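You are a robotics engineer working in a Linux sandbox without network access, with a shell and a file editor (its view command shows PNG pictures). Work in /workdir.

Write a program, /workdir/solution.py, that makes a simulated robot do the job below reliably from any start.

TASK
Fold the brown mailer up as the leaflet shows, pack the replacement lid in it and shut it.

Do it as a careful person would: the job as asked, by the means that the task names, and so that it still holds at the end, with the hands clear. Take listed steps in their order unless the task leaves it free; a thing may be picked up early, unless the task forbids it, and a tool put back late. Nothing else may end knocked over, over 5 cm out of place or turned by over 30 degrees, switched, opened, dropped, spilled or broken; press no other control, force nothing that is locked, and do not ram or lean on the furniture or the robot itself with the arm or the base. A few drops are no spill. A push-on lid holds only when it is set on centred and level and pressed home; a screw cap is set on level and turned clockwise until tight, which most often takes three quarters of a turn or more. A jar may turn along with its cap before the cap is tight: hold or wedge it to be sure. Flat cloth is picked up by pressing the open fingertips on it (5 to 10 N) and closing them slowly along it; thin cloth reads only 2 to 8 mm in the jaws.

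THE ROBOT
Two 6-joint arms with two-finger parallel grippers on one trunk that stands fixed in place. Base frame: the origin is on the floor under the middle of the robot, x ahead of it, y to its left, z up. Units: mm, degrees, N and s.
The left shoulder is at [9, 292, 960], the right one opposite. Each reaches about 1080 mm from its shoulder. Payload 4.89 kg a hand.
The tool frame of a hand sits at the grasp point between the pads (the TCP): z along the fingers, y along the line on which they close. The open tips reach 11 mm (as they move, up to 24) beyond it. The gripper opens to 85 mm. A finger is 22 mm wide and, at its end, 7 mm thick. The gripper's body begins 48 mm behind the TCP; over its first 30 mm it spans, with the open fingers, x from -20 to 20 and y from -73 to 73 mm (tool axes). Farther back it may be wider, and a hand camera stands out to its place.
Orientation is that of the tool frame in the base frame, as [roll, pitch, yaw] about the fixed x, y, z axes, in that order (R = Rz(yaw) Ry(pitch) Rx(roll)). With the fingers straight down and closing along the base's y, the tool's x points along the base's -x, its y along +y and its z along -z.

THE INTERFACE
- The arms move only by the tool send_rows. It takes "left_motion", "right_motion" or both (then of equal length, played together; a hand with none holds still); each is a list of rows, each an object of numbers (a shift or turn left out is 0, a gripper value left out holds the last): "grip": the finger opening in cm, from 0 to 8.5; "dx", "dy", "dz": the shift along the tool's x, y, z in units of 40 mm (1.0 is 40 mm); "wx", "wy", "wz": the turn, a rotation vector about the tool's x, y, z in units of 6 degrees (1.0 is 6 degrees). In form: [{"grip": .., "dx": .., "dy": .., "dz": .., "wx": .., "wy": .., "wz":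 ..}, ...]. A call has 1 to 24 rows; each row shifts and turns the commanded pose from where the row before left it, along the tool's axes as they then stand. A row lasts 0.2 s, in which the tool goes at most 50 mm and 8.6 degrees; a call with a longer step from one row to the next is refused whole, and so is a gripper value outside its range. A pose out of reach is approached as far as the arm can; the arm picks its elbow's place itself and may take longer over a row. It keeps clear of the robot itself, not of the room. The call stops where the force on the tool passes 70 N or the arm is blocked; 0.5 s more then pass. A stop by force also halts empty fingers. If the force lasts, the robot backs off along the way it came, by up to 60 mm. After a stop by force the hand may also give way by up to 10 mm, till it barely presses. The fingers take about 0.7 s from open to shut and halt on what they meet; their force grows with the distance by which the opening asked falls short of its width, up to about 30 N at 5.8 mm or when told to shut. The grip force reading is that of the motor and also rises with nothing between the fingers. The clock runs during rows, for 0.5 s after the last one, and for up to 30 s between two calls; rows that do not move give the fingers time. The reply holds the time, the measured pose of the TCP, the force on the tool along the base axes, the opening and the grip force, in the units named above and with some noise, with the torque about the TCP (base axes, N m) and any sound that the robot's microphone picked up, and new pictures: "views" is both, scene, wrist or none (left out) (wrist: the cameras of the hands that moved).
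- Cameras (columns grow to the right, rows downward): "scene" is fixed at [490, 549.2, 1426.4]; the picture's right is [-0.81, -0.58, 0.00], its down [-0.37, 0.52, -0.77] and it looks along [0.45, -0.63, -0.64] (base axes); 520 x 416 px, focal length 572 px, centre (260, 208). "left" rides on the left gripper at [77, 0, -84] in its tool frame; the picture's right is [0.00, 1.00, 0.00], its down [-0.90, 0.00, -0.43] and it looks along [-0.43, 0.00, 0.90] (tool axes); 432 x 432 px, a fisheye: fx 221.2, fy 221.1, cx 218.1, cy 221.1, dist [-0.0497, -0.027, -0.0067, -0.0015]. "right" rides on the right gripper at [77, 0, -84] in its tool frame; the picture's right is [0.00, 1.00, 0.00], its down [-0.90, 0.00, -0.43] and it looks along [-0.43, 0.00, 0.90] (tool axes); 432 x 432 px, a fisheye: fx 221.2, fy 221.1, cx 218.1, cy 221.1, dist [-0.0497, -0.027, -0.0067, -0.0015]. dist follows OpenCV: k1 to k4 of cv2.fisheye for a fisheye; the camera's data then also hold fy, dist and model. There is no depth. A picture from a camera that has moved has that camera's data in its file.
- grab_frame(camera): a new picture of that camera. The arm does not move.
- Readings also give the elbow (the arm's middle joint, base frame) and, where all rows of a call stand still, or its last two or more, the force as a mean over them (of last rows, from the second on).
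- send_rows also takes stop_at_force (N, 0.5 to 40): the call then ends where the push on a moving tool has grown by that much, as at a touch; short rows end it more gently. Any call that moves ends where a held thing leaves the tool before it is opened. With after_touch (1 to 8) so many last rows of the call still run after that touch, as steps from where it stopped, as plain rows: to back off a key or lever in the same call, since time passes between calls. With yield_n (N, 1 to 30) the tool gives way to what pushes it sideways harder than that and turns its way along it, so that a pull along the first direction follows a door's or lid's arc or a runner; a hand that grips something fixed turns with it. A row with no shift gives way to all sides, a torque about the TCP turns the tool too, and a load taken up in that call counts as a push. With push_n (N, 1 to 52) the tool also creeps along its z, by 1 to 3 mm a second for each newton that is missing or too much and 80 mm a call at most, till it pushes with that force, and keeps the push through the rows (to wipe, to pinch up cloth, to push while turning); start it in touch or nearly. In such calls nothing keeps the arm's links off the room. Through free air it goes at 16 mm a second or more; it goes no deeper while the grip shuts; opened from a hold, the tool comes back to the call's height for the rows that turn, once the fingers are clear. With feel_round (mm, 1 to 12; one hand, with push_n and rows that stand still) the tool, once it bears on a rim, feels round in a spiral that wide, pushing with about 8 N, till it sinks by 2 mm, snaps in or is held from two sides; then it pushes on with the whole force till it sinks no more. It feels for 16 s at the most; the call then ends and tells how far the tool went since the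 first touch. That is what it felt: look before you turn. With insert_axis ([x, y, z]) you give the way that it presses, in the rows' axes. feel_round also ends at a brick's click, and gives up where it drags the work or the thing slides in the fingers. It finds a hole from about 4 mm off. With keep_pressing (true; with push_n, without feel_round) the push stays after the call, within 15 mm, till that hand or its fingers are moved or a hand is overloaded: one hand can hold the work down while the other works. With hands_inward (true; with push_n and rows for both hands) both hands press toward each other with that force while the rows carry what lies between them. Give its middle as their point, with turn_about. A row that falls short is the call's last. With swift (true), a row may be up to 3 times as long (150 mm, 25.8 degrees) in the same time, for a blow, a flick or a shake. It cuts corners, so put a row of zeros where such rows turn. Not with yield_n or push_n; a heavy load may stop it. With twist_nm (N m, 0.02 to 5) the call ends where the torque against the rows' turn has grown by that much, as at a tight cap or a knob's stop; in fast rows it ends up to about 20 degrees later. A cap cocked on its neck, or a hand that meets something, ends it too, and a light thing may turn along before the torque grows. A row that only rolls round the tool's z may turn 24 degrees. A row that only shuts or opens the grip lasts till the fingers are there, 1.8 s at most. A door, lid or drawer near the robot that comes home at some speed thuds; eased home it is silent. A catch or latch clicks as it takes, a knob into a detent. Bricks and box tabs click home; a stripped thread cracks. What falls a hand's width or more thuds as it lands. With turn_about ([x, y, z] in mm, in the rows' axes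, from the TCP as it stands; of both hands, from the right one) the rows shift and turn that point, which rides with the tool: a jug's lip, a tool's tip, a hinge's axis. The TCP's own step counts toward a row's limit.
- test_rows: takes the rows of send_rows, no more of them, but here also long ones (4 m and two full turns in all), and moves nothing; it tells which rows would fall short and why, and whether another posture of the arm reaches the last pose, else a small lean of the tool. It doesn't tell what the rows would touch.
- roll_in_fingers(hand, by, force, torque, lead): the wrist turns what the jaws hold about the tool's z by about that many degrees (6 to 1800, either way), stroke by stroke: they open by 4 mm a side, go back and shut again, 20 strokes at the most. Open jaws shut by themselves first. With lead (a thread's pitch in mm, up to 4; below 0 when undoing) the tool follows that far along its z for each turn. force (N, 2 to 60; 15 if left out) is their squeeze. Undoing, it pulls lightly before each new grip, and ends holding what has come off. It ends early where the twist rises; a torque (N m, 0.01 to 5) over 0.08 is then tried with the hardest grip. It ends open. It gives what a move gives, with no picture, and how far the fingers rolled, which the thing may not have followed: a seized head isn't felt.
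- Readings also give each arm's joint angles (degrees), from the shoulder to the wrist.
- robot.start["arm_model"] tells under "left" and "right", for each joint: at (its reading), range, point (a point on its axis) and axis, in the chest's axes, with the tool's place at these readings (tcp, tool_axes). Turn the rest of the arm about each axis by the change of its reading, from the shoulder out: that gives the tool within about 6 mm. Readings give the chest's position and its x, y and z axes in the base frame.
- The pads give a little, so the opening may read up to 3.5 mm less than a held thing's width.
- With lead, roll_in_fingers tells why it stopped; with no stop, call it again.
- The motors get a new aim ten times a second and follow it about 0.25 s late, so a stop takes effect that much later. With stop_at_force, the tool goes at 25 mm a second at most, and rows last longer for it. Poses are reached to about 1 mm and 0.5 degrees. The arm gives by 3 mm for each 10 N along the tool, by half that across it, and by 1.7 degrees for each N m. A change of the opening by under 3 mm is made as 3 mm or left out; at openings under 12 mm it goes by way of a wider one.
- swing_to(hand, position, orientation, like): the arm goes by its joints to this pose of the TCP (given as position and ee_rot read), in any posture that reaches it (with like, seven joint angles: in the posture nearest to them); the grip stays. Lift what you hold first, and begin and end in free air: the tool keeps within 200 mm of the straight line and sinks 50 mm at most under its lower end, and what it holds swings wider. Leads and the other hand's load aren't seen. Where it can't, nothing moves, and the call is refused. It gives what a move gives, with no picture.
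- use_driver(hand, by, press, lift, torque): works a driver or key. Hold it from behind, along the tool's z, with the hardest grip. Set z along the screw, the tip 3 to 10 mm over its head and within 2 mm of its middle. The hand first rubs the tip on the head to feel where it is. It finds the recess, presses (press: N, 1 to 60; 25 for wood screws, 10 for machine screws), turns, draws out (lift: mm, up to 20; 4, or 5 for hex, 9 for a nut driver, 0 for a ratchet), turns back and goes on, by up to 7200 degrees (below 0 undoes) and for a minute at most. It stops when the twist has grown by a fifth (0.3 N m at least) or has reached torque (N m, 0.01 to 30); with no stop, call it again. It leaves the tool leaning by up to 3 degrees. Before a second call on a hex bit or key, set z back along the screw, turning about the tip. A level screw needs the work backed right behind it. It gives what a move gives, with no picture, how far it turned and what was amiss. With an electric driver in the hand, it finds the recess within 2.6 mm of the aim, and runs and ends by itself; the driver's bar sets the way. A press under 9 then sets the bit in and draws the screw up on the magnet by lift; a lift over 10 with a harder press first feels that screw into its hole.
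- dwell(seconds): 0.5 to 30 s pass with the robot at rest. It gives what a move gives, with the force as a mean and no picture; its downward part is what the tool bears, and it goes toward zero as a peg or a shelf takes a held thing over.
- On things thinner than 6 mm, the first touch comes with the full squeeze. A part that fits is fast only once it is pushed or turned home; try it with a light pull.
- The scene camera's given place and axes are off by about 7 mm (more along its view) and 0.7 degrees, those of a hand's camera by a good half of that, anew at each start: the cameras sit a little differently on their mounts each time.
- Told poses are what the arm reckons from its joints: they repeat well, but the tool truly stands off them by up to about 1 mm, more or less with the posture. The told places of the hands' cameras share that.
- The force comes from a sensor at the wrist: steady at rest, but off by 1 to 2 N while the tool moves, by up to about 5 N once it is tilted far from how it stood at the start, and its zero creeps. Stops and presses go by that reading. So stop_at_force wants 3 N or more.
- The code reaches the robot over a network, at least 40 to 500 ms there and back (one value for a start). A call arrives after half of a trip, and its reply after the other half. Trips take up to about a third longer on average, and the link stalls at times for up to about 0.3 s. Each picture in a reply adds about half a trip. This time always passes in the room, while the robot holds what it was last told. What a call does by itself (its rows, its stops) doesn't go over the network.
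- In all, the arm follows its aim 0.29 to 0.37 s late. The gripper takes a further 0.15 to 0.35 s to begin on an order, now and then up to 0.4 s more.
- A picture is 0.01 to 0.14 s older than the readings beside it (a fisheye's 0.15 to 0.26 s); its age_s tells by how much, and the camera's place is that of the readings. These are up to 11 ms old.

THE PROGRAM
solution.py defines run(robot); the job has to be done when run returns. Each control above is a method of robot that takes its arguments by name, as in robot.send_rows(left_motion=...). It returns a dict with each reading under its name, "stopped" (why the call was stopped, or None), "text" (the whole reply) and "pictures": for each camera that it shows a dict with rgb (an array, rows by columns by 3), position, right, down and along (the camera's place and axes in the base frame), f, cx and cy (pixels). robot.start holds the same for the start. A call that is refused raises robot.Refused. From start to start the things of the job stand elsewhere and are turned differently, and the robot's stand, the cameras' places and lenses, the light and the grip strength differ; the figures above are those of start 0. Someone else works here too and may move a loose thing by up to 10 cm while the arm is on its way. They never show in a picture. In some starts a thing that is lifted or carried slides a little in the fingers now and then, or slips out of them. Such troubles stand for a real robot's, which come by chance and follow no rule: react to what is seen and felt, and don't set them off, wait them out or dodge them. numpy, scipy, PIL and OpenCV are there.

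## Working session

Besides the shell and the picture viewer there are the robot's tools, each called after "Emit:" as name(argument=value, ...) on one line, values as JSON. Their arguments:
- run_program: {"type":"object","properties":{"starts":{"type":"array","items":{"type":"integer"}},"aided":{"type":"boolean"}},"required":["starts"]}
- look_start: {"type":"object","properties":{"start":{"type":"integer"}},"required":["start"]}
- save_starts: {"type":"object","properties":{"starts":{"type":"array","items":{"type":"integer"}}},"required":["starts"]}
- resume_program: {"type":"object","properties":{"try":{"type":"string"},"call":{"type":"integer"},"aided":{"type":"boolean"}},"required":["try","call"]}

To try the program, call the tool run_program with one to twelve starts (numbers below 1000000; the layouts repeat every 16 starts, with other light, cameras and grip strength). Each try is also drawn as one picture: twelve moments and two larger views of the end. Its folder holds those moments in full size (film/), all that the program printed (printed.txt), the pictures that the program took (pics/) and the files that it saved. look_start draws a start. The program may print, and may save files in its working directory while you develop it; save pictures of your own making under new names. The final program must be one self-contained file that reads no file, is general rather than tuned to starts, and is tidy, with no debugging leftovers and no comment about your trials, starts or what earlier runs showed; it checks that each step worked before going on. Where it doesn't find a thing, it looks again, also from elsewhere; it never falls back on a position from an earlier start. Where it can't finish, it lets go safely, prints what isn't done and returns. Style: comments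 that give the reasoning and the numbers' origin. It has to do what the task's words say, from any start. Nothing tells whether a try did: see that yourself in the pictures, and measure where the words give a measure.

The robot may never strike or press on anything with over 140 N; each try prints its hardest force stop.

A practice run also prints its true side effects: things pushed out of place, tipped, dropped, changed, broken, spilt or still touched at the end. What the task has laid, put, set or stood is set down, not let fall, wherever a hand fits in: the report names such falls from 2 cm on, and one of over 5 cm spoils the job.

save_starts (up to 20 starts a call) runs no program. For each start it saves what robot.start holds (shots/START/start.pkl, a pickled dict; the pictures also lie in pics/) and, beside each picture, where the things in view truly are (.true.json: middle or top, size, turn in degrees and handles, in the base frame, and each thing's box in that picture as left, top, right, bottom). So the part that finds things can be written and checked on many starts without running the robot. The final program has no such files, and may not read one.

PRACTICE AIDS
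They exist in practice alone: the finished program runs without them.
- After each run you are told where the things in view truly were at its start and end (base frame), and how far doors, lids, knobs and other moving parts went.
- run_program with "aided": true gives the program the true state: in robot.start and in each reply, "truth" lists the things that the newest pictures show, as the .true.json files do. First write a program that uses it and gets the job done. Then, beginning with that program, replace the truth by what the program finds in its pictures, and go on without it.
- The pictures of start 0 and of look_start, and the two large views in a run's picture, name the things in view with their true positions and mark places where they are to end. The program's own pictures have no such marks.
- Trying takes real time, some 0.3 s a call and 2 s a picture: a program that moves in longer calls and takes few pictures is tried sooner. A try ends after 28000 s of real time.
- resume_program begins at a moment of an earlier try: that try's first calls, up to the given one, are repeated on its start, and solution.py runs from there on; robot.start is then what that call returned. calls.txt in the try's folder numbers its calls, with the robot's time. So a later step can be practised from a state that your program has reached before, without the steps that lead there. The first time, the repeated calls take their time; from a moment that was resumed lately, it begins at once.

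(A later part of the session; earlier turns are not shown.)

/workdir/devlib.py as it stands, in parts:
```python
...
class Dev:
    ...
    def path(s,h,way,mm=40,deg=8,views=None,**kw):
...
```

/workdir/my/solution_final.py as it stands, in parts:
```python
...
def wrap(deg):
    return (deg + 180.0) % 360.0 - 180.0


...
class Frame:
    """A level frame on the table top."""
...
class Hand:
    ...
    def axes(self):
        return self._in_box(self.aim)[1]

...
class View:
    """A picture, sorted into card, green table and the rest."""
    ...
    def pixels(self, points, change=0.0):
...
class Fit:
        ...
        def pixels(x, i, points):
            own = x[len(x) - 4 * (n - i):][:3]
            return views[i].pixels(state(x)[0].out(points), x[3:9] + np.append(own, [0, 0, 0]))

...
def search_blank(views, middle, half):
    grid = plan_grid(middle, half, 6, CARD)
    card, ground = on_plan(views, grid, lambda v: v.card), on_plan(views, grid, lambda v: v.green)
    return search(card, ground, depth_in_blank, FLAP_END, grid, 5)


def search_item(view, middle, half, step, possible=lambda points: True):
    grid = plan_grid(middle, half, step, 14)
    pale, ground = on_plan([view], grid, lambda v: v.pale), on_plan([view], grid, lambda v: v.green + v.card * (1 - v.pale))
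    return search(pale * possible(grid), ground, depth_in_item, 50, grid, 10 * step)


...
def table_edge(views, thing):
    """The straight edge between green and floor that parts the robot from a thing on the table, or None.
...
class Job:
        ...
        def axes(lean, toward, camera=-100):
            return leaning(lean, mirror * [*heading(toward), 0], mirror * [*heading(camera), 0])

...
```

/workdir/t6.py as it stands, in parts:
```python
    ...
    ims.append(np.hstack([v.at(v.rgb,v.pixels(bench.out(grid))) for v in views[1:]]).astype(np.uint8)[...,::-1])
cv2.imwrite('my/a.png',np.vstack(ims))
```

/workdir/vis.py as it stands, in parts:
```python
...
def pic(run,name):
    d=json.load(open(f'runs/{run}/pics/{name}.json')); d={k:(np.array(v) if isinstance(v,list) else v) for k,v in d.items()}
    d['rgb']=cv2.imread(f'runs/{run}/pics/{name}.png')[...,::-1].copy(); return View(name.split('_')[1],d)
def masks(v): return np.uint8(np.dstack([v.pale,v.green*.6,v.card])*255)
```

Emit:
run_program(starts=[16,19,21,28,33,43], aided=true)

```text
start 16: the program ran to its end; ended at 1667 s after 827 calls; force stops 0; side effects: none; picture: runs/075_start16/film.png
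truly, at the start (base frame, mm): brown mailer middle [783.0, -115.0, 741.0], turned -50.0 degrees; replacement lid middle [722.0, -381.0, 756.0], turned 53.0 degrees; brown mailer inside top [786.0, -112.0, 743.0], turned -50.0 degrees; brown mailer left inner wall middle [664.0, 29.0, 741.0], turned to 0.0 degrees (shut 90.0, open 0.0); brown mailer left wall top middle [685.0, 4.0, 741.0], turned to 0.0 degrees (shut 90.0, open 0.0); brown mailer left outer wall middle [705.0, -21.0, 741.0], turned to -0.0 degrees (shut 90.0, open 0.0); brown mailer left front ear middle [645.0, -80.0, 741.0], turned to -0.0 degrees (shut 90.0, open 0.0); brown mailer front wall middle [718.0, -169.0, 741.0], turned to 0.0 degrees (shut 90.0, open 0.0); brown mailer left back ear middle [775.0, 27.0, 741.0], turned to 0.0 degrees (shut 90.0, open 0.0); brown mailer right front ear middle [792.0, -257.0, 741.0], turned to -0.0 degrees (shut 90.0, open 0.0)
truly, at the end (base frame, mm): brown mailer left wall top middle [656.0, 330.0, 799.0], turned to 93.3 degrees (shut 90.0, open 0.0); brown mailer left outer wall middle [656.0, 333.0, 771.0], turned to 89.5 degrees (shut 90.0, open 0.0); brown mailer left inner wall middle [656.0, 326.0, 771.0], turned to 86.0 degrees (shut 90.0, open 0.0); brown mailer lid middle [659.0, 240.0, 797.0], turned to 91.5 degrees (shut 90.0, open 0.0); brown mailer front wall middle [602.0, 238.0, 770.0], turned to 89.4 degrees (shut 90.0, open 0.0)
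truly, parts that move: brown mailer left inner wall turns from 90 (shut) to 0 (open) degrees: 0 at the start, 0 to 108.2 on the way, 86 at the end; brown mailer left wall top turns from 90 (shut) to 0 (open) degrees: 0 at the start, -0.1 to 99.6 on the way, 93.3 at the end; brown mailer left outer wall turns from 90 (shut) to 0 (open) degrees: -0 at the start, -0 to 90.4 on the way, 89.5 at the end; brown mailer left front ear turns from 90 (shut) to 0 (open) degrees: -0 at the start, -37.1 to 150.3 on the way, 89.5 at the end; brown mailer front wall turns from 90 (shut) to 0 (open) degrees: 0 at the start, 0 to 149.1 on the way, 89.4 at the end; brown mailer left back ear turns from 90 (shut) to 0 (open) degrees: 0 at the start, -52.3 to 151.9 on the way, 89.5 at the end; brown mailer right front ear turns from 90 (shut) to 0 (open) degrees: -0 at the start, -37.1 to 148.7 on the way, 89.5 at the end; brown mailer right outer wall turns from 90 (shut) to 0 (open) degrees: -0 at the start, -0 to 90.4 on the way, 89.5 at the end

start 19: the program ran to its end; ended at 1708 s after 845 calls; force stops 0; side effects: none; picture: runs/075_start19/film.png
truly, at the start (base frame, mm): brown mailer middle [598.0, 566.0, 741.0], turned 8.0 degrees; replacement lid middle [692.0, 350.0, 756.0], turned 157.0 degrees; brown mailer inside top [597.0, 570.0, 743.0], turned 8.0 degrees; brown mailer left front ear middle [496.0, 467.0, 741.0], turned to -0.0 degrees (shut 90.0, open 0.0); brown mailer left wall top middle [445.0, 544.0, 741.0], turned to 0.0 degrees (shut 90.0, open 0.0); brown mailer left outer wall middle [477.0, 549.0, 741.0], turned to -0.0 degrees (shut 90.0, open 0.0); brown mailer left inner wall middle [413.0, 540.0, 741.0], turned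 to 0.0 degrees (shut 90.0, open 0.0); brown mailer left back ear middle [472.0, 633.0, 741.0], turned to 0.0 degrees (shut 90.0, open 0.0); brown mailer front wall middle [610.0, 482.0, 741.0], turned to 0.0 degrees (shut 90.0, open 0.0); brown mailer back wall middle [586.0, 651.0, 741.0], turned to -0.0 degrees (shut 90.0, open 0.0); brown mailer left lid wing middle [471.0, 720.0, 741.0], turned to 0.0 degrees (shut 90.0, open 0.0); brown mailer right front ear middle [723.0, 499.0, 741.0], turned to -0.0 degrees (shut 90.0, open 0.0); brown mailer lid middle [574.0, 734.0, 741.0], turned to -0.0 degrees (shut 90.0, open 0.0); brown mailer right outer wall middle [719.0, 584.0, 741.0], turned to -0.0 degrees (shut 90.0, open 0.0); brown mailer right back ear middle [700.0, 666.0, 741.0], turned to 0.0 degrees (shut 90.0, open 0.0); brown mailer right wall top middle [751.0, 588.0, 741.0], turned to 0.0 degrees (shut 90.0, open 0.0)
truly, at the end (base frame, mm): brown mailer left wall top middle [544.0, 464.0, 799.0], turned to 93.0 degrees (shut 90.0, open 0.0); brown mailer left outer wall middle [541.0, 466.0, 771.0], turned to 89.5 degrees (shut 90.0, open 0.0); brown mailer left inner wall middle [547.0, 461.0, 771.0], turned to 86.2 degrees (shut 90.0, open 0.0); brown mailer lid middle [609.0, 401.0, 797.0], turned to 91.5 degrees (shut 90.0, open 0.0); brown mailer back wall middle [647.0, 441.0, 771.0], turned to 90.9 degrees (shut 90.0, open 0.0); brown mailer front wall middle [568.0, 360.0, 770.0], turned to 89.5 degrees (shut 90.0, open 0.0); brown mailer right wall top middle [672.0, 337.0, 800.0], turned to 89.4 degrees (shut 90.0, open 0.0)
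truly, parts that move: brown mailer left front ear turns from 90 (shut) to 0 (open) degrees: -0 at the start, -33.4 to 149.6 on the way, 89.5 at the end; brown mailer left wall top turns from 90 (shut) to 0 (open) degrees: 0 at the start, -0.1 to 99.4 on the way, 93 at the end; brown mailer left outer wall turns from 90 (shut) to 0 (open) degrees: -0 at the start, -0 to 90.4 on the way, 89.5 at the end; brown mailer left inner wall turns from 90 (shut) to 0 (open) degrees: 0 at the start, 0 to 108.6 on the way, 86.2 at the end; brown mailer left back ear turns from 90 (shut) to 0 (open) degrees: 0 at the start, -49.5 to 154.3 on the way, 89.5 at the end; brown mailer front wall turns from 90 (shut) to 0 (open) degrees: 0 at the start, 0 to 148.3 on the way, 89.5 at the end; brown mailer back wall turns from 90 (shut) to 0 (open) degrees: -0 at the start, -0 to 152.2 on the way, 90.9 at the end; brown mailer left lid wing turns from 90 (shut) to 0 (open) degrees: 0 at the start, 0 to 160.9 on the way, 95.8 at the end

start 21: the program ran to its end; ended at 1788 s after 851 calls; force stops 0; side effects: none; picture: runs/075_start21/film.png
truly, at the start (base frame, mm): brown mailer middle [488.0, 555.0, 741.0], turned -51.0 degrees; replacement lid middle [680.0, 354.0, 756.0], turned 130.0 degrees; brown mailer inside top [491.0, 557.0, 743.0], turned -51.0 degrees; brown mailer back wall middle [554.0, 609.0, 741.0], turned to -0.0 degrees (shut 90.0, open 0.0); brown mailer right back ear middle [625.0, 519.0, 741.0], turned to 0.0 degrees (shut 90.0, open 0.0); brown mailer right outer wall middle [565.0, 460.0, 741.0], turned to -0.0 degrees (shut 90.0, open 0.0); brown mailer front wall middle [422.0, 501.0, 741.0], turned to -0.0 degrees (shut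 90.0, open 0.0); brown mailer lid middle [619.0, 662.0, 741.0], turned to -0.0 degrees (shut 90.0, open 0.0); brown mailer right wall top middle [586.0, 435.0, 741.0], turned to 0.0 degrees (shut 90.0, open 0.0); brown mailer left back ear middle [480.0, 697.0, 741.0], turned to 0.0 degrees (shut 90.0, open 0.0); brown mailer left outer wall middle [410.0, 649.0, 741.0], turned to -0.0 degrees (shut 90.0, open 0.0); brown mailer right front ear middle [495.0, 412.0, 741.0], turned to -0.0 degrees (shut 90.0, open 0.0); brown mailer right lid wing middle [685.0, 582.0, 741.0], turned to 0.0 degrees (shut 90.0, open 0.0); brown mailer right inner wall middle [606.0, 410.0, 741.0], turned to 0.0 degrees (shut 90.0, open 0.0); brown mailer left wall top middle [390.0, 675.0, 741.0], turned to 0.0 degrees (shut 90.0, open 0.0); brown mailer left front ear middle [350.0, 590.0, 741.0], turned to -0.0 degrees (shut 90.0, open 0.0)
truly, at the end (base frame, mm): brown mailer left wall top middle [557.0, 454.0, 799.0], turned to 93.3 degrees (shut 90.0, open 0.0); brown mailer left outer wall middle [554.0, 456.0, 771.0], turned to 89.5 degrees (shut 90.0, open 0.0); brown mailer left inner wall middle [559.0, 451.0, 771.0], turned to 86.0 degrees (shut 90.0, open 0.0); brown mailer lid middle [620.0, 390.0, 797.0], turned to 91.5 degrees (shut 90.0, open 0.0); brown mailer back wall middle [660.0, 429.0, 771.0], turned to 90.9 degrees (shut 90.0, open 0.0); leaflet middle [778.0, 915.0, 873.0], turned -26.0 degrees; brown mailer front wall middle [579.0, 350.0, 770.0], turned to 89.5 degrees (shut 90.0, open 0.0)
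truly, parts that move: brown mailer back wall turns from 90 (shut) to 0 (open) degrees: -0 at the start, -0 to 153.7 on the way, 90.9 at the end; brown mailer right back ear turns from 90 (shut) to 0 (open) degrees: 0 at the start, -54.7 to 152.7 on the way, 89.5 at the end; brown mailer right outer wall turns from 90 (shut) to 0 (open) degrees: -0 at the start, -0 to 90.4 on the way, 89.5 at the end; brown mailer front wall turns from 90 (shut) to 0 (open) degrees: -0 at the start, -0 to 148.9 on the way, 89.5 at the end; brown mailer lid turns from 90 (shut) to 0 (open) degrees: -0 at the start, -62.3 to 91.5 on the way, 91.5 at the end; brown mailer right wall top turns from 90 (shut) to 0 (open) degrees: 0 at the start, 0 to 99.1 on the way, 91.3 at the end; brown mailer left back ear turns from 90 (shut) to 0 (open) degrees: 0 at the start, -54.7 to 147.9 on the way, 89.5 at the end; brown mailer left outer wall turns from 90 (shut) to 0 (open) degrees: -0 at the start, -0 to 90.4 on the way, 89.5 at the end

start 28: the program ran to its end; ended at 1932 s after 877 calls; force stops 0; side effects: none; picture: runs/075_start28/film.png
truly, at the start (base frame, mm): brown mailer middle [721.0, 31.0, 741.0], turned -110.0 degrees; replacement lid middle [779.0, -241.0, 756.0], turned 162.0 degrees; brown mailer inside top [725.0, 30.0, 743.0], turned -110.0 degrees; brown mailer right inner wall middle [657.0, -144.0, 741.0], turned to 0.0 degrees (shut 90.0, open 0.0); brown mailer right wall top middle [668.0, -114.0, 741.0], turned to 0.0 degrees (shut 90.0, open 0.0); brown mailer left front ear middle [681.0, 168.0, 741.0], turned to -0.0 degrees (shut 90.0, open 0.0); brown mailer right back ear middle [761.0, -105.0, 741.0], turned to 0.0 degrees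 (shut 90.0, open 0.0); brown mailer right outer wall middle [679.0, -84.0, 741.0], turned to -0.0 degrees (shut 90.0, open 0.0); brown mailer front wall middle [641.0, 60.0, 741.0], turned to 0.0 degrees (shut 90.0, open 0.0); brown mailer right lid wing middle [846.0, -124.0, 741.0], turned to 0.0 degrees (shut 90.0, open 0.0); brown mailer right front ear middle [603.0, -48.0, 741.0], turned to -0.0 degrees (shut 90.0, open 0.0); brown mailer left outer wall middle [763.0, 146.0, 741.0], turned to -0.0 degrees (shut 90.0, open 0.0); brown mailer left wall top middle [774.0, 177.0, 741.0], turned to 0.0 degrees (shut 90.0, open 0.0); brown mailer left inner wall middle [785.0, 207.0, 741.0], turned to 0.0 degrees (shut 90.0, open 0.0); brown mailer back wall middle [801.0, 2.0, 741.0], turned to -0.0 degrees (shut 90.0, open 0.0); brown mailer lid middle [880.0, -26.0, 741.0], turned to -0.0 degrees (shut 90.0, open 0.0)
truly, at the end (base frame, mm): brown mailer left wall top middle [664.0, 343.0, 799.0], turned to 94.2 degrees (shut 90.0, open 0.0); brown mailer left outer wall middle [664.0, 346.0, 771.0], turned to 89.5 degrees (shut 90.0, open 0.0); brown mailer left lid wing middle [664.0, 333.0, 776.0], turned to 93.3 degrees (shut 90.0, open 0.0); brown mailer left inner wall middle [664.0, 339.0, 771.0], turned to 85.1 degrees (shut 90.0, open 0.0); brown mailer lid middle [665.0, 252.0, 797.0], turned to 91.4 degrees (shut 90.0, open 0.0); brown mailer front wall middle [608.0, 252.0, 770.0], turned to 89.4 degrees (shut 90.0, open 0.0)
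truly, parts that move: brown mailer right inner wall turns from 90 (shut) to 0 (open) degrees: 0 at the start, 0 to 109.8 on the way, 89.2 at the end; brown mailer right wall top turns from 90 (shut) to 0 (open) degrees: 0 at the start, -0.1 to 99.5 on the way, 90.1 at the end; brown mailer left front ear turns from 90 (shut) to 0 (open) degrees: -0 at the start, -27.9 to 145.7 on the way, 89.5 at the end; brown mailer right back ear turns from 90 (shut) to 0 (open) degrees: 0 at the start, -50.3 to 153.6 on the way, 89.5 at the end; brown mailer right outer wall turns from 90 (shut) to 0 (open) degrees: -0 at the start, -0 to 90.4 on the way, 89.5 at the end; brown mailer front wall turns from 90 (shut) to 0 (open) degrees: 0 at the start, 0 to 146.9 on the way, 89.4 at the end; brown mailer right lid wing turns from 90 (shut) to 0 (open) degrees: 0 at the start, 0 to 159.7 on the way, 94.7 at the end; brown mailer right front ear turns from 90 (shut) to 0 (open) degrees: -0 at the start, -27.9 to 152.2 on the way, 89.5 at the end

start 33: the program ran to its end; ended at 81 s after 61 calls; force stops 0; side effects: none; picture: runs/075_start33/film.png
truly, at the start (base frame, mm): brown mailer middle [730.0, -118.0, 741.0], turned -74.0 degrees; replacement lid middle [732.0, -416.0, 756.0], turned -124.0 degrees; brown mailer inside top [734.0, -117.0, 743.0], turned -74.0 degrees; brown mailer right front ear middle [680.0, -251.0, 741.0], turned to -0.0 degrees (shut 90.0, open 0.0); brown mailer left inner wall middle [679.0, 62.0, 741.0], turned to 0.0 degrees (shut 90.0, open 0.0); brown mailer left wall top middle [688.0, 31.0, 741.0], turned to 0.0 degrees (shut 90.0, open 0.0); brown mailer left front ear middle [618.0, -30.0, 741.0], turned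 to -0.0 degrees (shut 90.0, open 0.0); brown mailer left outer wall middle [697.0, 0.0, 741.0], turned to -0.0 degrees (shut 90.0, open 0.0); brown mailer front wall middle [648.0, -141.0, 741.0], turned to 0.0 degrees (shut 90.0, open 0.0); brown mailer left back ear middle [780.0, 16.0, 741.0], turned to 0.0 degrees (shut 90.0, open 0.0); brown mailer right wall top middle [772.0, -267.0, 741.0], turned to 0.0 degrees (shut 90.0, open 0.0); brown mailer right outer wall middle [763.0, -236.0, 741.0], turned to -0.0 degrees (shut 90.0, open 0.0); brown mailer right inner wall middle [781.0, -297.0, 741.0], turned to 0.0 degrees (shut 90.0, open 0.0)
truly, at the end (base frame, mm): brown mailer middle [730.0, -118.0, 741.0], turned -74.0 degrees; replacement lid middle [732.0, -416.0, 756.0], turned -124.0 degrees; brown mailer inside top [734.0, -117.0, 743.0], turned -74.0 degrees; brown mailer left front ear middle [618.0, -30.0, 741.0], turned to -0.0 degrees (shut 90.0, open 0.0); brown mailer front wall middle [648.0, -141.0, 741.0], turned to 0.0 degrees (shut 90.0, open 0.0); brown mailer left inner wall middle [679.0, 62.0, 741.0], turned to 0.0 degrees (shut 90.0, open 0.0); brown mailer left wall top middle [688.0, 31.0, 741.0], turned to 0.0 degrees (shut 90.0, open 0.0); brown mailer left outer wall middle [697.0, 0.0, 741.0], turned to -0.0 degrees (shut 90.0, open 0.0)
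truly, parts that move: brown mailer right front ear turns from 90 (shut) to 0 (open) degrees: -0 at the start, -0 to -0 on the way, -0 at the end; brown mailer left inner wall turns from 90 (shut) to 0 (open) degrees: 0 at the start, 0 to 0 on the way, 0 at the end; brown mailer left wall top turns from 90 (shut) to 0 (open) degrees: 0 at the start, 0 to 0 on the way, 0 at the end; brown mailer left front ear turns from 90 (shut) to 0 (open) degrees: -0 at the start, -0 to -0 on the way, -0 at the end; brown mailer left outer wall turns from 90 (shut) to 0 (open) degrees: -0 at the start, -0 to -0 on the way, -0 at the end; brown mailer front wall turns from 90 (shut) to 0 (open) degrees: 0 at the start, 0 to 0 on the way, 0 at the end; brown mailer left back ear turns from 90 (shut) to 0 (open) degrees: 0 at the start, 0 to 0 on the way, 0 at the end; brown mailer right wall top turns from 90 (shut) to 0 (open) degrees: 0 at the start, 0 to 0 on the way, 0 at the end

start 43: the program ran to its end; ended at 1872 s after 864 calls; force stops 0; side effects: none; picture: runs/075_start43/film.png
truly, at the start (base frame, mm): brown mailer middle [751.0, -46.0, 741.0], turned -63.0 degrees; replacement lid middle [854.0, -381.0, 756.0], turned 141.0 degrees; brown mailer inside top [754.0, -45.0, 743.0], turned -63.0 degrees; brown mailer left inner wall middle [666.0, 120.0, 741.0], turned to 0.0 degrees (shut 90.0, open 0.0); brown mailer left wall top middle [681.0, 92.0, 741.0], turned to 0.0 degrees (shut 90.0, open 0.0); brown mailer left outer wall middle [695.0, 63.0, 741.0], turned to -0.0 degrees (shut 90.0, open 0.0); brown mailer left front ear middle [624.0, 18.0, 741.0], turned to -0.0 degrees (shut 90.0, open 0.0); brown mailer left back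 ear middle [774.0, 94.0, 741.0], turned to 0.0 degrees (shut 90.0, open 0.0); brown mailer right front ear middle [728.0, -187.0, 741.0], turned to -0.0 degrees (shut 90.0, open 0.0); brown mailer left lid wing middle [856.0, 123.0, 741.0], turned to 0.0 degrees (shut 90.0, open 0.0); brown mailer front wall middle [675.0, -85.0, 741.0], turned to 0.0 degrees (shut 90.0, open 0.0); brown mailer back wall middle [827.0, -8.0, 741.0], turned to -0.0 degrees (shut 90.0, open 0.0); brown mailer right inner wall middle [835.0, -213.0, 741.0], turned to 0.0 degrees (shut 90.0, open 0.0); brown mailer right wall top middle [821.0, -184.0, 741.0], turned to 0.0 degrees (shut 90.0, open 0.0)
truly, at the end (base frame, mm): brown mailer left wall top middle [655.0, 339.0, 799.0], turned to 92.8 degrees (shut 90.0, open 0.0); brown mailer left outer wall middle [655.0, 342.0, 771.0], turned to 89.5 degrees (shut 90.0, open 0.0); brown mailer left inner wall middle [656.0, 335.0, 771.0], turned to 86.5 degrees (shut 90.0, open 0.0); brown mailer left lid wing middle [657.0, 330.0, 776.0], turned to 93.3 degrees (shut 90.0, open 0.0); brown mailer lid middle [661.0, 249.0, 797.0], turned to 91.5 degrees (shut 90.0, open 0.0); brown mailer front wall middle [604.0, 246.0, 770.0], turned to 89.4 degrees (shut 90.0, open 0.0)
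truly, parts that move: brown mailer left inner wall turns from 90 (shut) to 0 (open) degrees: 0 at the start, 0 to 109.8 on the way, 86.5 at the end; brown mailer left wall top turns from 90 (shut) to 0 (open) degrees: 0 at the start, 0 to 99.2 on the way, 92.8 at the end; brown mailer left outer wall turns from 90 (shut) to 0 (open) degrees: -0 at the start, -0 to 90.4 on the way, 89.5 at the end; brown mailer left front ear turns from 90 (shut) to 0 (open) degrees: -0 at the start, -28.4 to 148.4 on the way, 89.5 at the end; brown mailer left back ear turns from 90 (shut) to 0 (open) degrees: 0 at the start, -52.9 to 147.1 on the way, 89.5 at the end; brown mailer right front ear turns from 90 (shut) to 0 (open) degrees: -0 at the start, -28.4 to 151.7 on the way, 89.5 at the end; brown mailer left lid wing turns from 90 (shut) to 0 (open) degrees: 0 at the start, 0 to 159.5 on the way, 93.3 at the end; brown mailer front wall turns from 90 (shut) to 0 (open) degrees: 0 at the start, -0.2 to 147.1 on the way, 89.4 at the end
```

```bash
cd /workdir; ./brief 6
```

```text
/workdir/runs/075_start16/
 {#12 survey 1.50 0.85 [-0.3 -5.1 -3.6  0.2  0.1 -0. ]} {#18 survey end 835} {item [3.7 2.8 7. ] at [619.  99.]} p[364.3 157.2 39.6] p[244.2 94.6 18.8] p[128. 34.6 17.9] p[23. 19. 1.9] p[11.1 -2.3 -0. ] {item [3.7 2.6 7. ] at [619.7  98.2]} {#144 survey far 0.87 [1.4 0.9 0. ] [-1.3 -2.9 -3.3  0.1 -0.2 -0.1]} {#148 READY bench [624.7 248.2 740. ] -89.67300821049552} #224/0: back=88(88) lid=-13(-13) flap=3(4) Lbe=-26(-27) Rbe=-27(-27); #264/1: front=89(88) Lfe=-17(-17) Rfe=-17(-17); #311/2: Rfe=86(88) Rbe=94(91) front=80(80) back=79(78); #377/3: Lfe=87(89) Lbe=92(90) front=87(87) back=90(90); #420/4: Lo=47(46); #453/5: Ro=51(50); #518/6: Ro=90(90) Rt=95(93) Ri=85(86) front=88(88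) back=89(89); #580/7: Lo=89(90) Lt=95(94) Li=85(86) front=91(89) back=87(90); #624/8: Rw=98(95); #664/9: Lw=101(98); #704/10: lid=-2(-4) flap=51(54); {item [-1.4  2.3  7. ] at [623.9  95.2]} {#724 item gripped 58.8} {#728 item carried True} {#743 item in box [np.float32(1.0), np.float32(1.0)]} {packed [ 2.9 -3.7] -143} #759/11:; #780/12: lid=45(45) flap=67(67); #827/13: lid=89(92) flap=82(88) m0.85;
/workdir/runs/075_start19/
 {#13 survey 1.35 0.85 [-3.4  1.3 -7.1 -0.1  0.2  0.1]} {#18 survey end 380} {item [-0.9  1.4  3. ] at [79.8 59.8]} {#36 item gripped 58.9} {#38 item carried True} {item [-3.9  0.4  3. ] at [215.7 281.1]} p[-133.8 147.6 53.2] p[-117.1 108.9 31.5] p[-65.6 -10.7 17.6] p[-6.3 5.8 2.7] p[-7.7 -1.4 0.3] {item [-4.2  0.9  3. ] at [217.3 279.4]} {#157 survey far 0.90 [0.2 3.7 0. ] [ 2.   1.2 10.3  0.1  0.3  0.1]} {#158 READY bench [587.4 367.7 740. ] -45.54591659742109} #240/0: back=87(88) lid=-8(-10) flap=3(4) Lbe=-27(-26) Rbe=-28(-26); #283/1: front=88(88) Lfe=-14(-15) Rfe=-16(-15) m0.83; #331/2: Rfe=88(88) Rbe=86(90) front=80(80) back=78(79); #394/3: Lfe=86(89) Lbe=92(92) front=87(86) back=89(90); #432/4: Lo=49(49); #471/5: Ro=51(50); #523/6: Ro=90(90) Rt=95(92) Ri=85(87) front=88(88) back=88(89); #589/7: Lo=88(90) Lt=95(93) Li=85(86) front=90(89) back=88(90); #633/8: Rw=95(94); #672/9: Lw=101(96); #708/10: lid=-5(-5) flap=52(54); {item [-4.6  1.8  3. ] at [218.1 278.7]} {#727 item gripped 58.9} {#731 item carried True} {#754 item in box [np.float32(1.0), np.float32(1.0)]} {packed [ 4.5 -3.7] -144} #768/11:; #794/12: lid=44(45) flap=68(67); #845/13: lid=90(92) flap=83(88);
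/workdir/runs/075_start21/
 {#13 survey 1.47 0.86 [ 1.2  0.5  2.8 -0.3 -0.2 -0.1]} {#19 survey end 375} {item [  1.   -1.1 -10. ] at [66.3 58.8]} {#38 item gripped 58.5} {#40 item carried True} {item [-0.1  1.2 10. ] at [215.4 282.5]} p[-204.6 60.6 -5.5] p[-115.1 40.4 -6.5] p[ 2. 11.7 -7.2] p[ 8.8 -1.6 -0. ] {#107 item close 0.17} {meas False [ 567.  -642.7   50. ]} {item [-0.4  0.4 10. ] at [216.1 282.8]} {#150 survey far 0.92 [1.  0.7 0. ] [ 0.2  1.1  2.1 -0.2 -0.2 -0.1]} {#154 READY bench [587.4 367.2 740. ] -45.41291526279562} #238/0: back=89(90) lid=-9(-11) flap=1(3) Lbe=-31(-29) Rbe=-31(-29); #280/1: front=89(88) Lfe=-17(-17) Rfe=-17(-17) m0.83; #327/2: Rfe=87(91) Rbe=89(91) front=80(79) back=79(79); #394/3: Lfe=86(88) Lbe=92(88) front=89(89) back=90(91); #429/4: Lo=46(46); #471/5: Ro=52(50); #526/6: Ro=89(90) Rt=95(94) Ri=85(86) front=89(89) back=90(91); #593/7: Lo=88(90) Lt=95(94) Li=85(86) front=90(89) back=89(91); #636/8: Rw=98(97); #676/9: Lw=100(95); #718/10: lid=-3(-3) flap=53(54); {item [ 0.3  0.9 10. ] at [215.4 282.4]} {#741 item gripped 58.8} {#745 item carried True} {#766 item in box [np.float32(1.0), np.float32(1.0)]} {packed [-0.6 -2.6] 131} #778/11:; #801/12: lid=44(45) flap=67(67); #851/13: lid=89(92) flap=80(88) m0.85;
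/workdir/runs/075_start28/
 {#18 survey 1.56 0.85 [-0.7  1.2  0.3 -0.2 -0.2 -0.1]} {#23 survey end 830} {item [-2.1 -1.7 -2. ] at [483.7 149.6]} p[212.6 94.9 -19.9] p[107.7 19.7 -27.1] p[114.8 -17.4 -8.1] p[37.9 -9.5 1.3] p[23.4 -6.3 0.7] p[-3.6 -3.4 -0.8] {item [-1.7 -1.9 -2. ] at [483.6 148.9]} {#156 survey far 0.88 [ 0.1 -1.2  0. ] [ 2.2 -2.6 -1.4  0.3  0.1  0.2]} {#158 READY bench [624.9 245.8 740. ] -89.9156965785177} #242/0: back=88(88) lid=-12(-12) flap=4(4) Lbe=-26(-26) Rbe=-26(-26); #285/1: front=88(88) Lfe=-13(-13) Rfe=-13(-13); #335/2: Rfe=88(90) Rbe=94(92) front=79(78) back=78(77); #405/3: Lfe=86(86) Lbe=91(88) front=89(88) back=89(90); #446/4: Lo=45(45); #489/5: Ro=50(50); #559/6: Ro=90(90) Rt=95(93) Ri=85(87) front=88(88) back=89(89); #618/7: Lo=90(90) Lt=95(95) Li=85(85) front=91(89) back=88(89); #660/8: Rw=95(95); #705/9: Lw=97(94); #756/10: lid=-2(-4) flap=51(54); {item [ 2.6 -0.8 -2. ] at [483.4 144.6]} {#774 item gripped 58.9} {#778 item carried True} {#793 item in box [np.float32(1.0), np.float32(1.0)]} {packed [-3.4 -2.4] -48} #805/11:; #826/12: lid=44(45) flap=67(67); #877/13: lid=89(91) flap=83(88) m0.83;
/workdir/runs/075_start33/
 {#13 survey 1.47 0.82 [-2.6  1.   2.  -0.2 -0.2 -0.1]} {#18 survey end 820} {#21 item 0.97} {#32 item 0.99} {#41 item 0.90} {#50 item 0.99} {#58 item 0.95} {TROUBLE the replacement lid was not found} {#61 trouble: off [2.3 0.2] 0.2 |  | l F[0 0 0] w0.0 r F[ 0 -1 -1] w0.0}
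/workdir/runs/075_start43/
 {#19 survey 1.46 0.83 [-1.3  0.8  5.3 -0.2  0.1 -0. ]} {#23 survey end 825} {item [-0.6  1.2 -1. ] at [623.2 223.6]} p[289.2 124.7 26.9] p[189.3 93.3 10.4] p[37.2 46.1 9.6] p[22.4 40.8 4.5] p[5.4 7.5 2.2] p[ 0.9 -2.9 0.5] {item [-0.4  2.2 -1. ] at [624.1 222.7]} {#146 survey far 0.83 [ 1.2 -1.1  0. ] [ 2.5 -0.1  4.7 -0.   0.1 -0.2]} {#150 READY bench [624.4 245.4 740. ] -89.95675929297903} #227/0: back=88(89) lid=-12(-13) flap=3(4) Lbe=-28(-28) Rbe=-28(-28); #267/1: front=88(88) Lfe=-13(-14) Rfe=-13(-14) m0.85; #318/2: Rfe=85(90) Rbe=96(91) front=79(79) back=78(78); #389/3: Lfe=84(88) Lbe=90(87) front=84(83) back=90(90); #432/4: Lo=45(44); #468/5: Ro=48(47); #536/6: Ro=90(90) Rt=95(93) Ri=85(87) front=87(87) back=89(89); #599/7: Lo=89(90) Lt=95(93) Li=85(86) front=90(89) back=88(89) m0.85; #643/8: Rw=98(97); #685/9: Lw=96(94); #732/10: lid=-3(-4) flap=51(54); {item [ 2.8 -0.1 -1. ] at [620.4 221.6]} {#754 item gripped 58.8} {#758 item carried True} {#779 item in box [np.float32(1.0), np.float32(1.0)]} {packed [-2.1  1.5] -73} #793/11:; #817/12: lid=45(45) flap=67(67); #864/13: lid=89(92) flap=83(88);
```

```bash
cd /workdir && ls runs/075_start33/pics/*.png | xargs -n1 basename | tr '\n' ' '; cat > t8.py <<'E'
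from vis import *
import os
run='075_start33'
names=[os.path.basename(f)[:-4] for f in sorted(glob.glob(f'runs/{run}/pics/*.png'))]
a=[];b=[]
for n in names:
    v=pic(run,n); u,w=v.pixels(vec(732,-416,755)).round().astype(int)
    if not(20<u<v.rgb.shape[1]-20 and 20<w<v.rgb.shape[0]-20): continue
    crop=lambda im:cv2.resize(np.pad(im,((40,40),(40,40),(0,0)))[w:w+80,u:u+80].astype(np.uint8),(130,130),interpolation=cv2.INTER_NEAREST)
    im=crop(v.rgb)[...,::-1].copy(); cv2.putText(im,n,(2,12),0,.45,(0,0,255)); a.append(im); b.append(crop(masks(v))[...,::-1])
    R,G,B=v.rgb.transpose(2,0,1); t=(G>1.1*R)&(G>1.04*B)&(G>70)
    print(n,v.rgb[w,u],'table',t.sum(),[np.median(c[t]) for c in(R,G,B)],v.rgb[w+18,u-18])
cv2.imwrite('my/a.png',np.vstack([np.hstack(a),np.hstack(b)]))
E
python3 t8.py
```

```text
000_left.png 000_right.png 000_scene.png 009_left.png 012_left.png 016_left.png 022_left.png 023_scene.png 024_left.png 025_right.png 034_left.png 038_scene.png 042_left.png 048_scene.png 056_right.png 059_scene.png 063_left.png 068_scene.png 069_scene.png 070_left.png 071_right.png 000_left [255. 254. 254.] table 45909 [np.float32(160.0), np.float32(208.0), np.float32(177.0)] [82. 93. 86.]
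000_right [249. 255. 255.] table 43074 [np.float32(98.0), np.float32(113.0), np.float32(106.0)] [145. 191. 166.]
000_scene [255. 244. 235.] table 58379 [np.float32(87.0), np.float32(114.0), np.float32(93.0)] [ 78. 106.  84.]
009_left [255. 255. 255.] table 48868 [np.float32(118.0), np.float32(155.0), np.float32(130.0)] [ 90. 125. 104.]
012_left [59. 55. 52.] table 30746 [np.float32(115.0), np.float32(152.0), np.float32(127.0)] [38. 36. 36.]
022_left [241. 239. 240.] table 43866 [np.float32(109.0), np.float32(143.0), np.float32(120.0)] [ 85. 117.  97.]
023_scene [62. 60. 58.] table 56649 [np.float32(84.0), np.float32(110.0), np.float32(90.0)] [72. 98. 78.]
024_left [240. 239. 242.] table 43674 [np.float32(108.0), np.float32(143.0), np.float32(120.0)] [ 84. 116.  97.]
034_left [255. 255. 255.] table 69282 [np.float32(116.0), np.float32(154.0), np.float32(130.0)] [64. 72. 65.]
038_scene [255. 244. 234.] table 21613 [np.float32(74.0), np.float32(97.0), np.float32(78.0)] [ 79. 106.  85.]
048_scene [255. 245. 237.] table 21807 [np.float32(73.0), np.float32(96.0), np.float32(78.0)] [ 78. 106.  84.]
056_right [209. 213. 221.] table 37680 [np.float32(90.0), np.float32(124.0), np.float32(105.0)] [ 89. 120. 102.]
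059_scene [255. 245. 236.] table 21367 [np.float32(74.0), np.float32(97.0), np.float32(79.0)] [ 76. 103.  81.]
068_scene [255. 244. 235.] table 21887 [np.float32(74.0), np.float32(97.0), np.float32(78.0)] [ 78. 106.  84.]
069_scene [254. 242. 234.] table 21887 [np.float32(74.0), np.float32(97.0), np.float32(78.0)] [ 78. 106.  84.]
```

View /workdir/my/a.png

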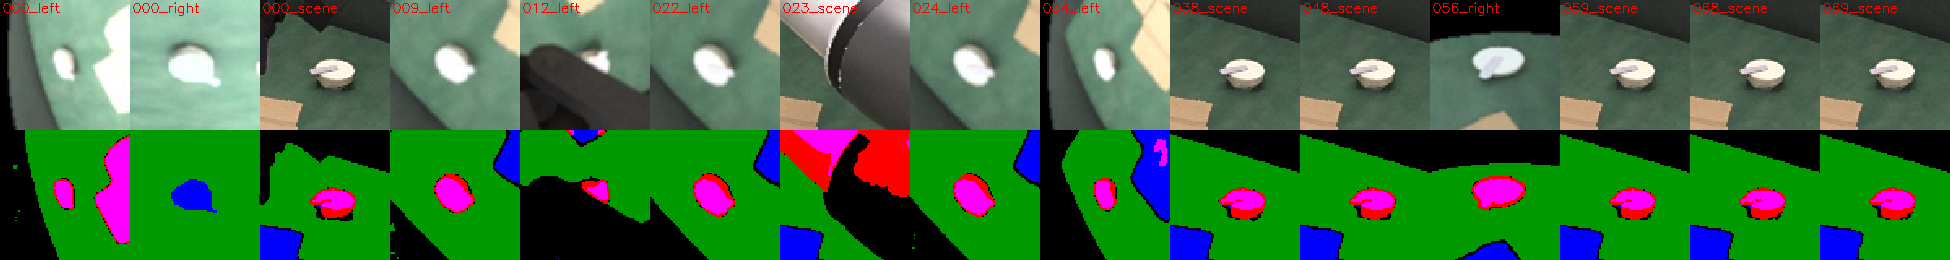

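```bash
cd /workdir && cat > t8.py <<'E'
from vis import *
run='075_start33'
a=[];b=[]
for n in ('000_right','025_right','056_right','071_right'):
    v=pic(run,n); a.append(v.rgb.astype(np.uint8)); b.append(masks(v)); print(n,v.picture['position'],v.picture['along'],v.pixels(vec(732,-416,755)),search_item(v,(730,-118),900,4)[1])
cv2.imwrite('my/a.png',cv2.resize(np.vstack([np.hstack(a),np.hstack(b)])[...,::-1],None,fx=.75,fy=.75))
E
python3 t8.py
```

```text
000_right [ 356.5 -353.2 1069. ] [ 0.4 -0.  -0.9] [189.1 314.1] 0.8180629
025_right [ 331.2  -83.  1115.5] [ 0.3  0.3 -0.9] [-1000. -1000.] 0.7691072
056_right [ 762.7 -189.6 1160.9] [ 0.1  0.4 -0.9] [209.1  24.3] 1.2219682
071_right [ 332.2  -83.  1129.1] [ 0.3  0.3 -0.9] [-1000. -1000.] 0.7680057
```

View /workdir/my/a.png

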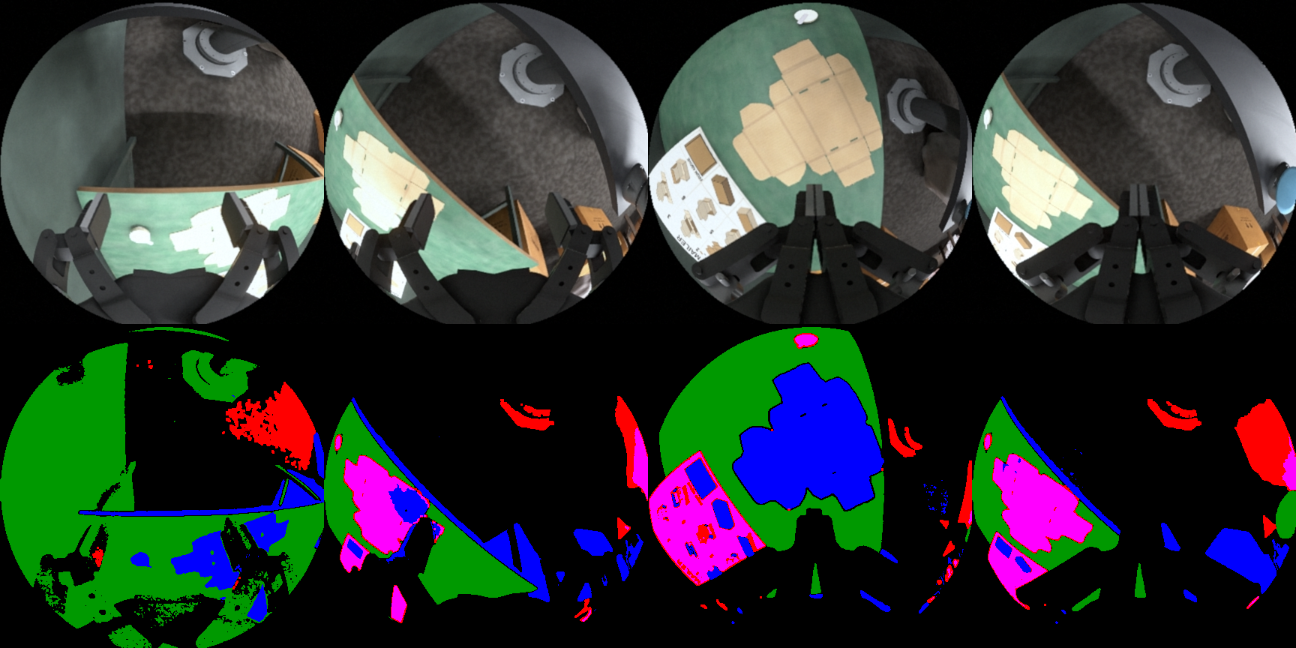

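Emit:
save_starts(starts=[33,100,101,102,103,104,105,106,107,108,109,110,111,112,113,114,115,116,117,118])

```text
shots/33: start.pkl, pics/000_scene.true.json, pics/000_right.true.json, pics/000_left.true.json
shots/100: start.pkl, pics/000_scene.true.json, pics/000_right.true.json, pics/000_left.true.json
shots/101: start.pkl, pics/000_scene.true.json, pics/000_right.true.json, pics/000_left.true.json
shots/102: start.pkl, pics/000_scene.true.json, pics/000_right.true.json, pics/000_left.true.json
shots/103: start.pkl, pics/000_scene.true.json, pics/000_right.true.json, pics/000_left.true.json
shots/104: start.pkl, pics/000_scene.true.json, pics/000_right.true.json, pics/000_left.true.json
shots/105: start.pkl, pics/000_scene.true.json, pics/000_right.true.json, pics/000_left.true.json
shots/106: start.pkl, pics/000_scene.true.json, pics/000_right.true.json, pics/000_left.true.json
shots/107: start.pkl, pics/000_scene.true.json, pics/000_right.true.json, pics/000_left.true.json
shots/108: start.pkl, pics/000_scene.true.json, pics/000_right.true.json, pics/000_left.true.json
shots/109: start.pkl, pics/000_scene.true.json, pics/000_right.true.json, pics/000_left.true.json
shots/110: start.pkl, pics/000_scene.true.json, pics/000_right.true.json, pics/000_left.true.json
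shots/111: start.pkl, pics/000_scene.true.json, pics/000_right.true.json, pics/000_left.true.json
shots/112: start.pkl, pics/000_scene.true.json, pics/000_right.true.json, pics/000_left.true.json
shots/113: start.pkl, pics/000_scene.true.json, pics/000_right.true.json, pics/000_left.true.json
shots/114: start.pkl, pics/000_scene.true.json, pics/000_right.true.json, pics/000_left.true.json
shots/115: start.pkl, pics/000_scene.true.json, pics/000_right.true.json, pics/000_left.true.json
shots/116: start.pkl, pics/000_scene.true.json, pics/000_right.true.json, pics/000_left.true.json
shots/117: start.pkl, pics/000_scene.true.json, pics/000_right.true.json, pics/000_left.true.json
shots/118: start.pkl, pics/000_scene.true.json, pics/000_right.true.json, pics/000_left.true.json
```

Emit:
save_starts(starts=[119,120,121,122,123,124,125,126,127,128,129,130,131,132,133,134,135,136,137,138])

```text
shots/119: start.pkl, pics/000_scene.true.json, pics/000_right.true.json, pics/000_left.true.json
shots/120: start.pkl, pics/000_scene.true.json, pics/000_right.true.json, pics/000_left.true.json
shots/121: start.pkl, pics/000_scene.true.json, pics/000_right.true.json, pics/000_left.true.json
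shots/122: start.pkl, pics/000_scene.true.json, pics/000_right.true.json, pics/000_left.true.json
shots/123: start.pkl, pics/000_scene.true.json, pics/000_right.true.json, pics/000_left.true.json
shots/124: start.pkl, pics/000_scene.true.json, pics/000_right.true.json, pics/000_left.true.json
shots/125: start.pkl, pics/000_scene.true.json, pics/000_right.true.json, pics/000_left.true.json
shots/126: start.pkl, pics/000_scene.true.json, pics/000_right.true.json, pics/000_left.true.json
shots/127: start.pkl, pics/000_scene.true.json, pics/000_right.true.json, pics/000_left.true.json
shots/128: start.pkl, pics/000_scene.true.json, pics/000_right.true.json, pics/000_left.true.json
shots/129: start.pkl, pics/000_scene.true.json, pics/000_right.true.json, pics/000_left.true.json
shots/130: start.pkl, pics/000_scene.true.json, pics/000_right.true.json, pics/000_left.true.json
shots/131: start.pkl, pics/000_scene.true.json, pics/000_right.true.json, pics/000_left.true.json
shots/132: start.pkl, pics/000_scene.true.json, pics/000_right.true.json, pics/000_left.true.json
shots/133: start.pkl, pics/000_scene.true.json, pics/000_right.true.json, pics/000_left.true.json
shots/134: start.pkl, pics/000_scene.true.json, pics/000_right.true.json, pics/000_left.true.json
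shots/135: start.pkl, pics/000_scene.true.json, pics/000_right.true.json, pics/000_left.true.json
shots/136: start.pkl, pics/000_scene.true.json, pics/000_right.true.json, pics/000_left.true.json
shots/137: start.pkl, pics/000_scene.true.json, pics/000_right.true.json, pics/000_left.true.json
shots/138: start.pkl, pics/000_scene.true.json, pics/000_right.true.json, pics/000_left.true.json
```

Emit:
save_starts(starts=[139,140,141,142,143,144,145,146,147,148,149,150,151,152,153,154,155,156,157,158])

```text
shots/139: start.pkl, pics/000_scene.true.json, pics/000_right.true.json, pics/000_left.true.json
shots/140: start.pkl, pics/000_scene.true.json, pics/000_right.true.json, pics/000_left.true.json
shots/141: start.pkl, pics/000_scene.true.json, pics/000_right.true.json, pics/000_left.true.json
shots/142: start.pkl, pics/000_scene.true.json, pics/000_right.true.json, pics/000_left.true.json
shots/143: start.pkl, pics/000_scene.true.json, pics/000_right.true.json, pics/000_left.true.json
shots/144: start.pkl, pics/000_scene.true.json, pics/000_right.true.json, pics/000_left.true.json
shots/145: start.pkl, pics/000_scene.true.json, pics/000_right.true.json, pics/000_left.true.json
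shots/146: start.pkl, pics/000_scene.true.json, pics/000_right.true.json, pics/000_left.true.json
shots/147: start.pkl, pics/000_scene.true.json, pics/000_right.true.json, pics/000_left.true.json
shots/148: start.pkl, pics/000_scene.true.json, pics/000_right.true.json, pics/000_left.true.json
shots/149: start.pkl, pics/000_scene.true.json, pics/000_right.true.json, pics/000_left.true.json
shots/150: start.pkl, pics/000_scene.true.json, pics/000_right.true.json, pics/000_left.true.json
shots/151: start.pkl, pics/000_scene.true.json, pics/000_right.true.json, pics/000_left.true.json
shots/152: start.pkl, pics/000_scene.true.json, pics/000_right.true.json, pics/000_left.true.json
shots/153: start.pkl, pics/000_scene.true.json, pics/000_right.true.json, pics/000_left.true.json
shots/154: start.pkl, pics/000_scene.true.json, pics/000_right.true.json, pics/000_left.true.json
shots/155: start.pkl, pics/000_scene.true.json, pics/000_right.true.json, pics/000_left.true.json
shots/156: start.pkl, pics/000_scene.true.json, pics/000_right.true.json, pics/000_left.true.json
shots/157: start.pkl, pics/000_scene.true.json, pics/000_right.true.json, pics/000_left.true.json
shots/158: start.pkl, pics/000_scene.true.json, pics/000_right.true.json, pics/000_left.true.json
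```

Emit:
save_starts(starts=[159,160,161,162,163,164,165,166,167,168,169,170,171,172,173,174,175,176,177,178])

```text
shots/159: start.pkl, pics/000_scene.true.json, pics/000_right.true.json, pics/000_left.true.json
shots/160: start.pkl, pics/000_scene.true.json, pics/000_right.true.json, pics/000_left.true.json
shots/161: start.pkl, pics/000_scene.true.json, pics/000_right.true.json, pics/000_left.true.json
shots/162: start.pkl, pics/000_scene.true.json, pics/000_right.true.json, pics/000_left.true.json
shots/163: start.pkl, pics/000_scene.true.json, pics/000_right.true.json, pics/000_left.true.json
shots/164: start.pkl, pics/000_scene.true.json, pics/000_right.true.json, pics/000_left.true.json
shots/165: start.pkl, pics/000_scene.true.json, pics/000_right.true.json, pics/000_left.true.json
shots/166: start.pkl, pics/000_scene.true.json, pics/000_right.true.json, pics/000_left.true.json
shots/167: start.pkl, pics/000_scene.true.json, pics/000_right.true.json, pics/000_left.true.json
shots/168: start.pkl, pics/000_scene.true.json, pics/000_right.true.json, pics/000_left.true.json
shots/169: start.pkl, pics/000_scene.true.json, pics/000_right.true.json, pics/000_left.true.json
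shots/170: start.pkl, pics/000_scene.true.json, pics/000_right.true.json, pics/000_left.true.json
shots/171: start.pkl, pics/000_scene.true.json, pics/000_right.true.json, pics/000_left.true.json
shots/172: start.pkl, pics/000_scene.true.json, pics/000_right.true.json, pics/000_left.true.json
shots/173: start.pkl, pics/000_scene.true.json, pics/000_right.true.json, pics/000_left.true.json
shots/174: start.pkl, pics/000_scene.true.json, pics/000_right.true.json, pics/000_left.true.json
shots/175: start.pkl, pics/000_scene.true.json, pics/000_right.true.json, pics/000_left.true.json
shots/176: start.pkl, pics/000_scene.true.json, pics/000_right.true.json, pics/000_left.true.json
shots/177: start.pkl, pics/000_scene.true.json, pics/000_right.true.json, pics/000_left.true.json
shots/178: start.pkl, pics/000_scene.true.json, pics/000_right.true.json, pics/000_left.true.json
```

```bash
cd /workdir
cat > t9.py <<'E'
from dev import *
import json,os
def load(k):
    st=pickle.load(open(f'shots/{k}/start.pkl','rb'))
    return st,[View(*n) for n in st['pictures'].items()]
def truths(k):
    T={}
    for f in glob.glob(f'shots/{k%16}/pics/*.true.json')+glob.glob(f'shots/{k}/pics/*.true.json'):
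        d=json.load(open(f)); d=d.get('things',d) if isinstance(d,dict) else d
        T.update({t['name']:t for t in d})
    T.setdefault('replacement lid',{'centre':[840,288,756],'yaw':-168})
    return T
KS=sorted(int(os.path.basename(d)) for d in glob.glob('shots/*'))
def one(k):
    st,views=load(k); T=truths(k); b=T['brown mailer']; tb=Frame(*b['centre'][:2],b['yaw'])
    box,score=search_blank(views,(500,0),1100); edge=table_edge(views,box.out([*MIDDLE,0]))
    A=k%16 in(0,1,2,6,10,11,12,15); yaw=-90 if A else -45; depth=640 if k%16 in(3,5,7) else 590
    return k,score,np.linalg.norm(box.origin-tb.origin),wrap(box.yaw-tb.yaw),edge and wrap(edge.yaw-yaw),edge and (edge.origin@edge.axes[:,1]-depth)
if __name__=='__main__':
    from multiprocessing import Pool
    R=Pool(2).map(one,KS)
    for r in R:
        if r[1]<1.0 or r[2]>25 or abs(r[3])>6 or r[4] is None or abs(r[4])>1.5 or abs(r[5])>20: print(r[0],*['%.2f'%v if v is not None else v for v in r[1:]])
    print(len(R),'min score',min(r[1] for r in R))
E
time OMP_NUM_THREADS=1 python3 t9.py
```

```text
33 1.44 8.94 -1.00 40.89 -82.72
101 1.50 14.87 1.00 25.37 -148.33
123 1.61 5.39 -2.00 -63.15 -442.33
124 1.11 3.16 0.00 -3.49 16.73
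133 1.37 7.28 1.00 3.94 -12.39
135 1.77 9.22 2.00 None None
136 1.07 27.73 -3.00 -0.20 -4.36
139 1.63 8.06 -2.00 None None
145 1.63 2.83 -1.00 -65.42 -465.43
161 1.63 2.83 -1.00 None None
170 1.56 0.00 -3.00 None None
172 1.55 7.28 0.00 None None
176 1.78 3.16 0.00 2.26 -14.73
96 min score 1.0739597
real	1m20.210s
user	2m35.787s
sys	0m2.396s
```

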